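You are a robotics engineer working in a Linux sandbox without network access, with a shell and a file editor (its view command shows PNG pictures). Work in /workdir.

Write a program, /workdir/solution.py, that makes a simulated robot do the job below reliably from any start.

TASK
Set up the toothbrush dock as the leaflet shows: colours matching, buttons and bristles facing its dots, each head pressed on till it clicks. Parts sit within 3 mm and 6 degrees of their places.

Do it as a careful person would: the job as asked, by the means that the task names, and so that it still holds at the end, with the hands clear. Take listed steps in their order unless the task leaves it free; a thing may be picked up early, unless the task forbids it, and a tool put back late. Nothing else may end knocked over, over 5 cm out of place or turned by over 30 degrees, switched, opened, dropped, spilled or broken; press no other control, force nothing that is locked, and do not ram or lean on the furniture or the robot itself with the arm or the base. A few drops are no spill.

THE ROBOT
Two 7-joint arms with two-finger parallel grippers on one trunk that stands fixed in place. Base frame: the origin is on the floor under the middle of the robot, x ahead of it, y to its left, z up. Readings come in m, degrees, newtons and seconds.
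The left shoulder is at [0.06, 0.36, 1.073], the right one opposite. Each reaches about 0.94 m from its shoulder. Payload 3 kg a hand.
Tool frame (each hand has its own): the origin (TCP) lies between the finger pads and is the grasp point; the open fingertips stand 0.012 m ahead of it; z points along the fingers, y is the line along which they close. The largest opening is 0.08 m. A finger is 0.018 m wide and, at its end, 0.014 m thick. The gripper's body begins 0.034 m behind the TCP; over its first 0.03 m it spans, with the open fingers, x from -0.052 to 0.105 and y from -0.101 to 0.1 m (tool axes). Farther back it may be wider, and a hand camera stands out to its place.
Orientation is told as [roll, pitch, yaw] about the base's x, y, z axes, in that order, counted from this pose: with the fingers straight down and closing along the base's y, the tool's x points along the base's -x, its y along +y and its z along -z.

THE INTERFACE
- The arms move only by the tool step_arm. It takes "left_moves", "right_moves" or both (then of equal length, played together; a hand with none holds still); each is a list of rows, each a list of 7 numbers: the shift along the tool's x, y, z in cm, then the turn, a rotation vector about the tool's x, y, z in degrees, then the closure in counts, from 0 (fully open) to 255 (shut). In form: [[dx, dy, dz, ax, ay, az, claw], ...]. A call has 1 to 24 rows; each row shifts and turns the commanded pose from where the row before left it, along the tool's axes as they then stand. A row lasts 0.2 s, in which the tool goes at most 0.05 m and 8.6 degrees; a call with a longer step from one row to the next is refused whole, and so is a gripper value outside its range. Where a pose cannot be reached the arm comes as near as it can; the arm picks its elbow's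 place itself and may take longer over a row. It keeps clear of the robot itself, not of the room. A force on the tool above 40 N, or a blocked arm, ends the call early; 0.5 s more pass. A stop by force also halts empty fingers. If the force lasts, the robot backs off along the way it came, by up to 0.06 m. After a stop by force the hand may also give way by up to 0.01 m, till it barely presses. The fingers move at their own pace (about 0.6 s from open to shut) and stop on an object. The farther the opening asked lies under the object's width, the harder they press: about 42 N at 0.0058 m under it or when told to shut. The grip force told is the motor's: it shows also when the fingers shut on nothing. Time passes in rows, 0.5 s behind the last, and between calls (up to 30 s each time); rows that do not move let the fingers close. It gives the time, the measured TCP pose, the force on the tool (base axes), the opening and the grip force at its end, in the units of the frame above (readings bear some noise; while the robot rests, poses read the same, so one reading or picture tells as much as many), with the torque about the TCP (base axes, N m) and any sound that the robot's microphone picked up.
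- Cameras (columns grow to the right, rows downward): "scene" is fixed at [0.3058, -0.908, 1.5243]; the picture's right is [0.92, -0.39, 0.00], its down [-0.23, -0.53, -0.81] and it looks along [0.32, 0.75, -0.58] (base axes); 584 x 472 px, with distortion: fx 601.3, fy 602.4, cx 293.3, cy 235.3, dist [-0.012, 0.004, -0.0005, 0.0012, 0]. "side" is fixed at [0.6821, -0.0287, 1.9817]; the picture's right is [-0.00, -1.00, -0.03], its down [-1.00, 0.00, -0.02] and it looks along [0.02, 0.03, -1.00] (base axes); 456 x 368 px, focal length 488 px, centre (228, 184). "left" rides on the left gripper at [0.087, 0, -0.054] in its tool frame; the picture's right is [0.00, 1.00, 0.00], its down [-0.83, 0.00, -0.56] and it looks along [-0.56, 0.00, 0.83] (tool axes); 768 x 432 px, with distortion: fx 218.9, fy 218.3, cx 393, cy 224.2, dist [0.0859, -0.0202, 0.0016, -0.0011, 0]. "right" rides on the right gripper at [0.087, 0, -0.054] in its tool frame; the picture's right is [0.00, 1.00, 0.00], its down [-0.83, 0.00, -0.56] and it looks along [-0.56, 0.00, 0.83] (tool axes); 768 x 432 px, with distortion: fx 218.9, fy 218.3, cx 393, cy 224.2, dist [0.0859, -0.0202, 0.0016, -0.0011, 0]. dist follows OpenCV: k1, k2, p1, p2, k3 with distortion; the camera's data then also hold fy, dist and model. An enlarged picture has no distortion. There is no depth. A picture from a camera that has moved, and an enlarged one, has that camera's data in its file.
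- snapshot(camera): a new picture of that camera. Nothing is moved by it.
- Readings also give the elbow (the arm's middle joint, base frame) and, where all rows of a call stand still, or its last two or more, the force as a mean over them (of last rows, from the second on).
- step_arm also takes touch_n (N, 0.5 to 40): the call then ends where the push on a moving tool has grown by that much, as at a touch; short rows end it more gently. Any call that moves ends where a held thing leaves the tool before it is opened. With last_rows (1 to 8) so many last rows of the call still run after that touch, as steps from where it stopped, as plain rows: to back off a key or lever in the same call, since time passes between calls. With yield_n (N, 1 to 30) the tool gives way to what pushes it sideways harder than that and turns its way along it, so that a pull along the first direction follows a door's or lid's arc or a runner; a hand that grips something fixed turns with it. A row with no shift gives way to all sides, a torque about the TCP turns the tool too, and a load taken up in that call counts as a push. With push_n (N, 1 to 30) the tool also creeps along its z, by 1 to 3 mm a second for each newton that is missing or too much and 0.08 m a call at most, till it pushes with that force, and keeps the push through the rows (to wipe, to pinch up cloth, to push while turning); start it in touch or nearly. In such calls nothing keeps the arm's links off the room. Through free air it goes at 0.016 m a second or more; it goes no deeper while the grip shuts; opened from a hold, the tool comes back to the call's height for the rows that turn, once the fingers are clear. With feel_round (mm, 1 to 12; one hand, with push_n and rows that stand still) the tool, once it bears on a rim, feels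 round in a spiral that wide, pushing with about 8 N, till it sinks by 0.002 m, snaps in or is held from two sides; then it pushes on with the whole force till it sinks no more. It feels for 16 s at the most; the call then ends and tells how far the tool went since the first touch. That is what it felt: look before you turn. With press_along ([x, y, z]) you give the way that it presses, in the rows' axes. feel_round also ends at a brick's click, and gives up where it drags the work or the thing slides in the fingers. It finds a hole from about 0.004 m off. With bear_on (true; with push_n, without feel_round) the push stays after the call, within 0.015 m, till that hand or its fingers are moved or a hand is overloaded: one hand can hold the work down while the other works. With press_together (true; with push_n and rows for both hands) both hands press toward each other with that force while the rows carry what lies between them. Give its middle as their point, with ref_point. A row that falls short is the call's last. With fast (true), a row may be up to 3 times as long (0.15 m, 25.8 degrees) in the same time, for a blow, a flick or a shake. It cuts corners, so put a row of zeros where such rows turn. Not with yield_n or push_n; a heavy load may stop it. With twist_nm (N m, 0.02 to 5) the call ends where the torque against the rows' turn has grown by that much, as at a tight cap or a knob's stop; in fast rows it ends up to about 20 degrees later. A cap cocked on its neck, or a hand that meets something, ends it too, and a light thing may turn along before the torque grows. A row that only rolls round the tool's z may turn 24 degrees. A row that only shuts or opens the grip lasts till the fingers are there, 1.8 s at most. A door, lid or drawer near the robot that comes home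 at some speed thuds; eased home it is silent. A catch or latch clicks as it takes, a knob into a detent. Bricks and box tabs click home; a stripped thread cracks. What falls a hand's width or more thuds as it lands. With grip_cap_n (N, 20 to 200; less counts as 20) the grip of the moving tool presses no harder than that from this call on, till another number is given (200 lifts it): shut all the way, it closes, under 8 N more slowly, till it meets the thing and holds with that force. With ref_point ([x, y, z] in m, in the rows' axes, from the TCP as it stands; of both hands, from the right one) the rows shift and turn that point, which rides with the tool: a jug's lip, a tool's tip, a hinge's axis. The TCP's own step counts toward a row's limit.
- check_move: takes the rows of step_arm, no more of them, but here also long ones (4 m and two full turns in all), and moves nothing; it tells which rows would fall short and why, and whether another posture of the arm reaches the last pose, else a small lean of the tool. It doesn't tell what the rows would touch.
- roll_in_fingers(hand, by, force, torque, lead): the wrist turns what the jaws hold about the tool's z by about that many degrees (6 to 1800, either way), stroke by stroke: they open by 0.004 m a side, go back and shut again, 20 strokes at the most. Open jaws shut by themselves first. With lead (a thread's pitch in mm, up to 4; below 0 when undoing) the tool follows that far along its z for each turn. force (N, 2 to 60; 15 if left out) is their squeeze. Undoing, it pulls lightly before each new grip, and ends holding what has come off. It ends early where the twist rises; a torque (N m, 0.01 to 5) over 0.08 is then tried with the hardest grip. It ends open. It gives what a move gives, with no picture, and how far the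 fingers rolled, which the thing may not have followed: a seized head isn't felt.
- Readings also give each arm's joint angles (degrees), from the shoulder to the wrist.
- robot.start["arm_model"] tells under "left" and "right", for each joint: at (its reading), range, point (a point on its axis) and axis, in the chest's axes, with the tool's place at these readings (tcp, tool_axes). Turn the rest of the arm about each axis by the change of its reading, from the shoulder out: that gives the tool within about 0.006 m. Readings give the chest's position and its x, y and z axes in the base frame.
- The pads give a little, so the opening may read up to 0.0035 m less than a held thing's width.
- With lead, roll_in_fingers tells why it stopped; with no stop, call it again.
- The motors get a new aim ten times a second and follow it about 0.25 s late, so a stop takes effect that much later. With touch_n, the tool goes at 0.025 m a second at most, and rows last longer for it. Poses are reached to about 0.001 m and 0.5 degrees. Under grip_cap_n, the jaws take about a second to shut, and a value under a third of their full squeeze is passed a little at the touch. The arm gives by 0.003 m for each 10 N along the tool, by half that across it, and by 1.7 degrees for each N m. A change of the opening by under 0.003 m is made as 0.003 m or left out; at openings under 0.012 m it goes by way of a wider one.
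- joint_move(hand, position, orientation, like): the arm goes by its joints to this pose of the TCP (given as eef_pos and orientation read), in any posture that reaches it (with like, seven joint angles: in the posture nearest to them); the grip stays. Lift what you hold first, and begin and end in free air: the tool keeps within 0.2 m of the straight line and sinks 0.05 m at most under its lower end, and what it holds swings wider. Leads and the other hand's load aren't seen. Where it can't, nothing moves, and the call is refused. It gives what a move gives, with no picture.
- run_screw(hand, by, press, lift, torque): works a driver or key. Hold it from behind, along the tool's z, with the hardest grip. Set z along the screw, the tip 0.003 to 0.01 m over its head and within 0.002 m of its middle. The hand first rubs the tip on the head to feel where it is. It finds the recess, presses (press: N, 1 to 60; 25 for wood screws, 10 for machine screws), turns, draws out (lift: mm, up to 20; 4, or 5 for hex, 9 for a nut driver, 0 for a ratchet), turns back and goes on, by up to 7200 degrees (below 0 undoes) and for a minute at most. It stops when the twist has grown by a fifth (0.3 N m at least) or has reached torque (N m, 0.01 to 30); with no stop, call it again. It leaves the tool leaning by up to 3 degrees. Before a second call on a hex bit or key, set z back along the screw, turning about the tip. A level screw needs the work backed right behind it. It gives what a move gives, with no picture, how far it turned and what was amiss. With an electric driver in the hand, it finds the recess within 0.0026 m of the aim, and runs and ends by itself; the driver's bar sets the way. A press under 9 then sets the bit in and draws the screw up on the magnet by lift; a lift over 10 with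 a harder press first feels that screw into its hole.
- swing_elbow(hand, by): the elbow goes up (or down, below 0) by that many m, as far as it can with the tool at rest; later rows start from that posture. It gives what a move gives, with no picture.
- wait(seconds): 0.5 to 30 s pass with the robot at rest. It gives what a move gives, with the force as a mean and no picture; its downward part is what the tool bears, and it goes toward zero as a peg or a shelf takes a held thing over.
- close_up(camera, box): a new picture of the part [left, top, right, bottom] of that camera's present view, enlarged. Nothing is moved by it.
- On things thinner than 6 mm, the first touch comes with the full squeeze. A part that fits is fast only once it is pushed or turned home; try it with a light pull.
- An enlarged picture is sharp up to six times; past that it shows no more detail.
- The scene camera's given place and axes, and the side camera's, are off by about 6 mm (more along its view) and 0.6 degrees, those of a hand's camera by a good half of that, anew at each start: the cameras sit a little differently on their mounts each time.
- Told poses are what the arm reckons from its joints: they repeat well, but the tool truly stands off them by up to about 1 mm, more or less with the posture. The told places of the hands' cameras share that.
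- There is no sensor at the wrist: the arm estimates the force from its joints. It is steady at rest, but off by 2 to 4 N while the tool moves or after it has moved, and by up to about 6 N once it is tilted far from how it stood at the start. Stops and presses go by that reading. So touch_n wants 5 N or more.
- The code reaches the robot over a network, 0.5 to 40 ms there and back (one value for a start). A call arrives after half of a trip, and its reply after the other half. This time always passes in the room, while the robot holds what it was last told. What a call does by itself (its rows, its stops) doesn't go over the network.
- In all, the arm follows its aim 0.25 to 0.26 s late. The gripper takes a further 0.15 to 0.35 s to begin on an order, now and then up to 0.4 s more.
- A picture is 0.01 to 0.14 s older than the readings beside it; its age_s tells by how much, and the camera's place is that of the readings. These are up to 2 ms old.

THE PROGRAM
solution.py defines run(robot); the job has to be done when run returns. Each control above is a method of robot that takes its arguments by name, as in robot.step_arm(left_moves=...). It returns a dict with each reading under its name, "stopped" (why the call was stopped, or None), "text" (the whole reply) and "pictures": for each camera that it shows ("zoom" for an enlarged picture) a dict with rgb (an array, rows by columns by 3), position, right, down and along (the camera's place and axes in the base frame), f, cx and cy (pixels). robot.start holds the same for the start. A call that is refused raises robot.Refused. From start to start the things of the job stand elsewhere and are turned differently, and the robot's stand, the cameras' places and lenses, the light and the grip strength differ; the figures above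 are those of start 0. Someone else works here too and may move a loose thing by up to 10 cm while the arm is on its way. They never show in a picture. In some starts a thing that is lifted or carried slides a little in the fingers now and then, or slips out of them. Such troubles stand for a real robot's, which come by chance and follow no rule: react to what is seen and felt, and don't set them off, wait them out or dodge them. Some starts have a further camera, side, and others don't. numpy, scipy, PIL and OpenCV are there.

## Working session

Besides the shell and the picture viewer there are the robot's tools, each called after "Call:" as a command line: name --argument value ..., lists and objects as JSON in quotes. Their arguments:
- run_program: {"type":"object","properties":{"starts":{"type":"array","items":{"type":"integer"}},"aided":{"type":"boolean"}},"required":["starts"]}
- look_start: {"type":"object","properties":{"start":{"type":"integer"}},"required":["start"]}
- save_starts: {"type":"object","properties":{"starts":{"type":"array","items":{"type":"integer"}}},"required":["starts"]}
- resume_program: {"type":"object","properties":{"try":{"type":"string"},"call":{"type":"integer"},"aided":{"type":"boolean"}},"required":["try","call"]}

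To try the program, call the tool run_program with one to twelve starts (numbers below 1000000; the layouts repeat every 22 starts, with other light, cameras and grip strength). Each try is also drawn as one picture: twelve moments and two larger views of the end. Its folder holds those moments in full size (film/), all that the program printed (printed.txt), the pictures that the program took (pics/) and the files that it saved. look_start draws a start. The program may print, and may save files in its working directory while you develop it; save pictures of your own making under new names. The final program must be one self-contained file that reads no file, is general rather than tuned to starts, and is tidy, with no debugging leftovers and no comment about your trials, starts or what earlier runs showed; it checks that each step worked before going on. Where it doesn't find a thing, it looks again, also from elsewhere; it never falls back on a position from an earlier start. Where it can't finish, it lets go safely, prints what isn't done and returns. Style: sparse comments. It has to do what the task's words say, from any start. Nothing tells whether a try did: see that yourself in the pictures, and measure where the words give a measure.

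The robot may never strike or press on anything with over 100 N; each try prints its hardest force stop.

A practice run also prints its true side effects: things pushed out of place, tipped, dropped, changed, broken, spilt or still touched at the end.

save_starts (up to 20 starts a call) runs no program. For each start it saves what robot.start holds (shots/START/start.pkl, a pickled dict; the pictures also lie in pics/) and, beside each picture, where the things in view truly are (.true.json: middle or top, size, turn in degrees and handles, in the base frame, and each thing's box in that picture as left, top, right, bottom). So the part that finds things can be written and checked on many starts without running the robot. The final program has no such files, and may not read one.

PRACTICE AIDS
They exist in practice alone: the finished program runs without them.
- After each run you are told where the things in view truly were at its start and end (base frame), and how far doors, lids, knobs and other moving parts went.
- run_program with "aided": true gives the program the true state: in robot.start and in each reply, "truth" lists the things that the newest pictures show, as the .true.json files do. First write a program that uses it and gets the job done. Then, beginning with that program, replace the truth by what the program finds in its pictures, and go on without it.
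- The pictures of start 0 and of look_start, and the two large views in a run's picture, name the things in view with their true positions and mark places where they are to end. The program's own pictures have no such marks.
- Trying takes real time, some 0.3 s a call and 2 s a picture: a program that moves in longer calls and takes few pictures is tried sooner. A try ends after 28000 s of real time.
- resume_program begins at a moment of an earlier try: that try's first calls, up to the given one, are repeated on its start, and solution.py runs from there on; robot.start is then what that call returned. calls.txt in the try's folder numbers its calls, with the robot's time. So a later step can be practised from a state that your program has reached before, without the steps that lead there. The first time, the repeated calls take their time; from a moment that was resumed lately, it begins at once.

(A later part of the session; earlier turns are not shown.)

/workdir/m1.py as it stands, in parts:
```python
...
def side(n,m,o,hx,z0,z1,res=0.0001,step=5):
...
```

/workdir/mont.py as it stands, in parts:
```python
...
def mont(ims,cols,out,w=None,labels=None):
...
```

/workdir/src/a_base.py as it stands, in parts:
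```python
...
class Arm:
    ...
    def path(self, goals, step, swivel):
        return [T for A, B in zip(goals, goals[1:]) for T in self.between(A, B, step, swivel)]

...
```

```bash
cd /workdir; cat solution.py | tail -60; cat t1.py; ls runs; ls shots | head -30; cat shots/0/pics/*side*.true.json | head -60
```

```text
    def move(self, *goals, step=0.03, **options):
        poses = self.path([self.aim, *goals], step, 7.5)
        return self.play(poses + poses[-1:], **options)

    def grip(self, opening):
        self.opening = opening
        self.play([self.aim])

    def can_follow(self, *goals):
        for step, swivel in ((0.08, 30), (0.2, 60), (1.0, 120)):
            poses = self.path([self.aim, *goals], step, swivel)
            if len(poses) <= 24:
                break
        try:
            reply = self.robot.check_move(**{self.name + "_moves": self.rows(poses)})
        except self.robot.Refused:
            return False
        return "would fall short" not in reply["text"]

import pickle
def zoom(a,P,half):
    c=apply(inverse(a.pose),P)-CAMERA_PLACE
    M=np.array([[0,1,0],[-.8276,0,-.5613],[-.5613,0,.8276]]); c=M@c
    k=a.robot.start['pictures'][a.name]
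    uv=cv2.projectPoints(c[None],np.zeros(3),np.zeros(3),np.array([[k['f'],0,k['cx']],[0,k['fy'],k['cy']],[0,0,1]]),np.array(k['dist']))[0].ravel()
    hp=k['f']*half/c[2]
    box=[int(max(0,uv[0]-hp)),int(max(0,uv[1]-hp)),int(min(768,uv[0]+hp)),int(min(432,uv[1]+hp))]
    if box[2]-box[0]<10 or box[3]-box[1]<10: return None
    return a.robot.close_up(camera=a.name,box=box)
def run(robot):
    L=Arm(robot,'left');R=Arm(robot,'right');log=[];known={}
    def rec(a,r,tag):
        if r is None: return
        z=dict(r['pictures']['zoom']);z['rgb']=cv2.imencode('.png',z['rgb'])[1]
        log.append(dict(tag=tag,arm=a.name,pose=a.pose,width=a.width,pic=z,truth=r['truth']))
        for t in r['truth']: known[t['name']+(str(round(t['centre'][1],2)) if t['name']=='brush head' else '')]=t
    for a in (L,R):
        p=a.aim[:3,3]
        if abs(p[1])>0.45: a.move(pose([p[0],0.45*a.side,p[2]],a.aim[:3,:3]))
    park=lambda a: pose([0.48,0.40*a.side,1.08],hand_axes(0))
    R.move(park(R))
    for a,ys in ((L,(0.40,0.20,0.0)),(R,(-0.05,-0.28,-0.50))):
        for y in ys:
            T=pose([0.66 if abs(y)>.1 else 0.62,y,1.07],hand_axes(0,-15))
            ok=a.can_follow(T);a.move(T)
            rec(a,robot.close_up(camera=a.name,box=[137,60,649,348]),'survey')
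            if abs(y)>.1:
                for n,t in list(known.items()):
                    if ('ring' in n or 'toothbrush handle' in n or 'timer' in n or t['name']=='brush head') and abs(t['centre'][1]-y)<0.2 and (hash((n,y))%2 or 'ring' in n):
                        rec(a,zoom(a,t['centre'],0.03+t['size'][2]/2),'part:'+n)
        d=known['toothbrush dock'];c=np.array(d['centre'])+[0,0,.015]
        if a is R: a.move(pose([0.55,-0.2,1.05],hand_axes(0)))
        for az,tilt in [(0,-20),(0,25),(-120*a.side,0),(45*a.side,0)]:
            p=np.array([min(c[0]-0.07,0.66),c[1]+0.04*a.side,0.95])
            T=pose(p,hand_axes(az,tilt));ok=a.can_follow(T)
            if ok: a.move(T);rec(a,zoom(a,c,0.13),'calib')
            else: print('no',az,tilt)
        a.move(shifted(a.aim,[0,0,0.06]),park(a))
    pickle.dump(dict(log=log,known=known,start={k:v for k,v in robot.start.items() if k!='pictures'},lens={h:{k:v for k,v in robot.start['pictures'][h].items() if k!='rgb'} for h in('left','right')}),open('log.pkl','wb'))
from off import *
ims=[]
for d in logs():
    arms,V=cal(d);S=[v for v in V if v.tag=='survey'];t=time.time()
    K=d['known'];o=f"{d['n']}";items=[]
    p=Plan(S,0.74);prof=np.percentile(cv2.dilate(-p.edges[:,200:650,0],np.ones((5,1))),35,axis=1)
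    xs=p.CORNER[0]+p.CELL*np.arange(len(prof));o+=f" edge {np.round(xs[prof>.4],3)[[0,-1]]} {prof.max():.2f}"
    p=Plan(S,0.756);g=p.search(TRAY_RIM,.016,np.arange(-45,45,1.5));tr=[]
    for s,T in itertools.islice(g,60):
        if all(gap(T,U)[0]>0.2 for U in tr):
            tr.append(T);k=K.get('handle tray' if T[1,3]>0 else 'brush head tray')
            f=Fit(TRAY_RIM,T,S,[2,2,.1,.01,.01,1]);items.append((TRAY_RIM,f.pose))
            o+=f" tray {s:.2f} {err(T@pose(axes=turn(Z,180)),k)[[0,1,3]] if k else None} {err(f.pose@pose(axes=turn(Z,180)),k)[[0,1,3]] if k else None}"
            if len(tr)==2: break
    p=Plan(S,0.83);g=p.search(TUB,.09,np.arange(-20,20,2))
    c=[(s,T) for s,T in itertools.islice(g,60) if all(abs(T[1,3]-U[1,3])>0.19 for U in tr) and T[0,3]>.8]
    for s,T in c[:2]: o+=f" tub {s:.2f} {np.round(T[:2,3],3)} {bearing(T[:3,0]):.0f}"
    items.append((TUB,c[0][1]))
    print(o,round(time.time()-t,1));ims.append(draw(S[5],items)[60:,150:700])
    # colours
    for h,a in arms.items():
        G=np.array([[x,y,.74] for x in np.arange(.62,.85,.01) for y in np.arange(-.5,.5,.01)])
        px=np.vstack([v.pick(v.rgb,v.project(G[v.shows(G)])) for v in S if v.arm is a]);l=px.sum(1);m=px[(l>np.percentile(l,50))&(l<np.percentile(l,80))].mean(0)
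        a.gains=np.float32(m.mean()/m)
    D=tpose(K['toothbrush dock']);hs=[]
    for v in S[2:4]:
        hsv=cv2.cvtColor(v.rgb*v.arm.gains,cv2.COLOR_RGB2HSV)
        hs.append(v.pick(hsv,v.project(apply(D,[[.031,.048*k,0] for k in range(-2,2)])))[:,:2])
    print('    gains',*[np.round(a.gains,2) for a in arms.values()],'dots',np.round(np.array(hs)[...,0]).astype(int).tolist(),np.round(hs[0][:,1].astype(float),2).tolist())
mont(ims,4,'pics/m.png',460)
001_start0
003_start0
004_start0
005_start0
006_start6
007_start6
008_start7
009_start7
010_start0
010_start1
011_start13
011_start15
011_start17
011_start19
011_start2
011_start3
011_start4
011_start5
011_start8
011_start9
0
1
10
11
12
13
14
15
16
17
18
19
2
3
4
5
6
7
8
9
{"time_s": 0.0, "things": [{"name": "toothbrush dock", "centre": [0.784, 0.01, 0.755], "size": [0.25, 0.084, 0.03], "yaw": -137.0, "tilt": 0, "foot_top_z": [0.74, 0.77], "box": [182, 104, 270, 196]}, {"name": "blue toothbrush handle", "centre": [0.793, 0.382, 0.82], "size": [0.026, 0.026, 0.147], "yaw": -77.0, "tilt": 0, "foot_top_z": [0.746, 0.893], "box": [58, 138, 83, 152]}, {"name": "blue marker ring", "centre": [0.724, -0.294, 0.75], "size": [0.021, 0.02, 0.008], "yaw": 139.0, "tilt": 0, "foot_top_z": [0.746, 0.754], "box": [343, 169, 352, 178]}, {"name": "pink toothbrush handle", "centre": [0.688, 0.292, 0.82], "size": [0.026, 0.026, 0.147], "yaw": -142.0, "tilt": 0, "foot_top_z": [0.746, 0.893], "box": [98, 183, 119, 194]}, {"name": "pink marker ring", "centre": [0.747, -0.434, 0.744], "size": [0.021, 0.02, 0.008], "yaw": 116.0, "tilt": 0, "foot_top_z": [0.74, 0.748], "box": [399, 160, 408, 168]}, {"name": "green toothbrush handle", "centre": [0.771, 0.275, 0.82], "size": [0.026, 0.026, 0.147], "yaw": -92.0, "tilt": 0, "foot_top_z": [0.746, 0.893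], "box": [105, 148, 126, 161]}, {"name": "green marker ring", "centre": [0.705, -0.218, 0.75], "size": [0.021, 0.02, 0.008], "yaw": -90.0, "tilt": 0, "foot_top_z": [0.746, 0.754], "box": [313, 177, 322, 185]}, {"name": "orange toothbrush handle", "centre": [0.71, 0.399, 0.82], "size": [0.026, 0.026, 0.147], "yaw": -52.0, "tilt": 0, "foot_top_z": [0.746, 0.893], "box": [51, 174, 77, 185]}, {"name": "orange marker ring", "centre": [0.65, -0.355, 0.75], "size": [0.021, 0.02, 0.008], "yaw": -144.0, "tilt": 0, "foot_top_z": [0.746, 0.754], "box": [368, 199, 377, 207]}, {"name": "sand timer", "centre": [0.865, 0.312, 0.791], "size": [0.026, 0.026, 0.09], "yaw": -102.0, "tilt": 0, "foot_top_z": [0.746, 0.836], "box": [92, 108, 111, 123]}, {"name": "brush head", "centre": [0.823, -0.218, 0.792], "size": [0.016, 0.019, 0.086], "yaw": -110.0, "tilt": 0, "foot_top_z": [0.749, 0.835], "box": [314, 128, 325, 136]}, {"name": "brush head", "centre": [0.823, -0.267, 0.792], "size": [0.016, 0.019, 0.086], "yaw": -75.0, "tilt": 0, "foot_top_z": [0.749, 0.835], "box": [333, 128, 346, 136]}, {"name": "brush head", "centre": [0.823, -0.315, 0.792], "size": [0.016, 0.019, 0.086], "yaw": -55.0, "tilt": 0, "foot_top_z": [0.749, 0.835], "box": [352, 127, 368, 136]}, {"name": "brush head", "centre": [0.823, -0.362, 0.792], "size": [0.016, 0.019, 0.086], "yaw": -100.0, "tilt": 0, "foot_top_z": [0.749, 0.835], "box": [372, 127, 387, 136]}, {"name": "handle tray", "centre": [0.782, 0.329, 0.753], "size": [0.23, 0.27, 0.026], "yaw": -102.0, "tilt": 0, "foot_top_z": [0.74, 0.766], "box": [46, 91, 155, 212]}]}
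```

View /workdir/start0/pics/000_scene.png

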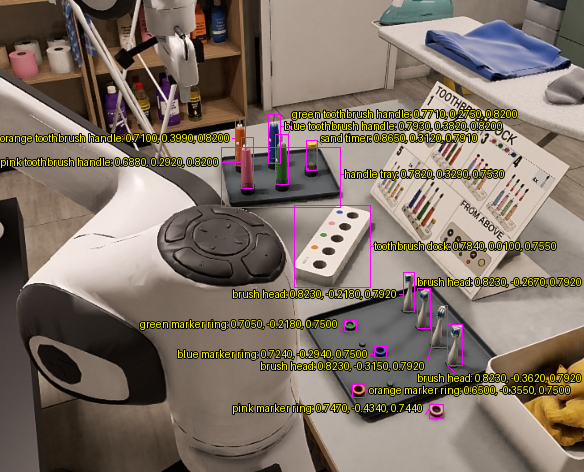

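View /workdir/start0/pics/000_side.png

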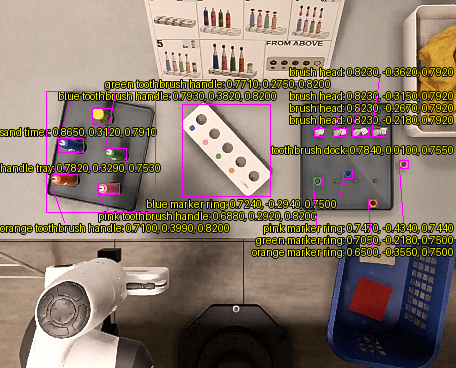

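```bash
cd /workdir; ls shots/*/pics/*side.png | wc -l; cat mont.py; cat > /tmp/m.py <<'E'
import sys;sys.path.insert(0,'/workdir')
import cv2,glob
from mont import mont
ims=[]
for n in range(20):
    f=glob.glob(f'/workdir/shots/{n}/pics/*side.png')
    if f:
        im=cv2.imread(f[0]);im=im[:int(im.shape[0]*.8)].copy();cv2.putText(im,str(n),(5,25),0,.9,(0,255,255),2);ims.append(im)
mont(ims,4,'/workdir/pics/m.png',450)
E
python3 /tmp/m.py; grep -h -A12 "touch" runs/009_start7/printed.txt | head -60
```

```text
20
import sys,cv2,numpy as np
def mont(ims,cols,out,w=None,labels=None):
    ims=[cv2.imread(i) if isinstance(i,str) else i for i in ims]
    if w: ims=[cv2.resize(i,(w,int(i.shape[0]*w/i.shape[1])),interpolation=cv2.INTER_AREA if w<i.shape[1] else cv2.INTER_CUBIC) for i in ims]
    H=max(i.shape[0] for i in ims);W=max(i.shape[1] for i in ims)
    rows=(len(ims)+cols-1)//cols
    M=np.zeros((rows*H,cols*W,3),np.uint8)
    for k,i in enumerate(ims):
        r,c=divmod(k,cols); M[r*H:r*H+i.shape[0],c*W:c*W+i.shape[1]]=i
        if labels: cv2.putText(M,str(labels[k]),(c*W+4,r*H+16),0,0.55,(0,255,255),2)
    cv2.imwrite(out,M)
if __name__=='__main__':
    out=sys.argv[1];cols=int(sys.argv[2]);w=int(sys.argv[3])
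    fs=sys.argv[4:]
    mont(fs,cols,out,w or None,[f.replace('/pics','').replace('runs/','').replace('.png','') for f in fs])
```

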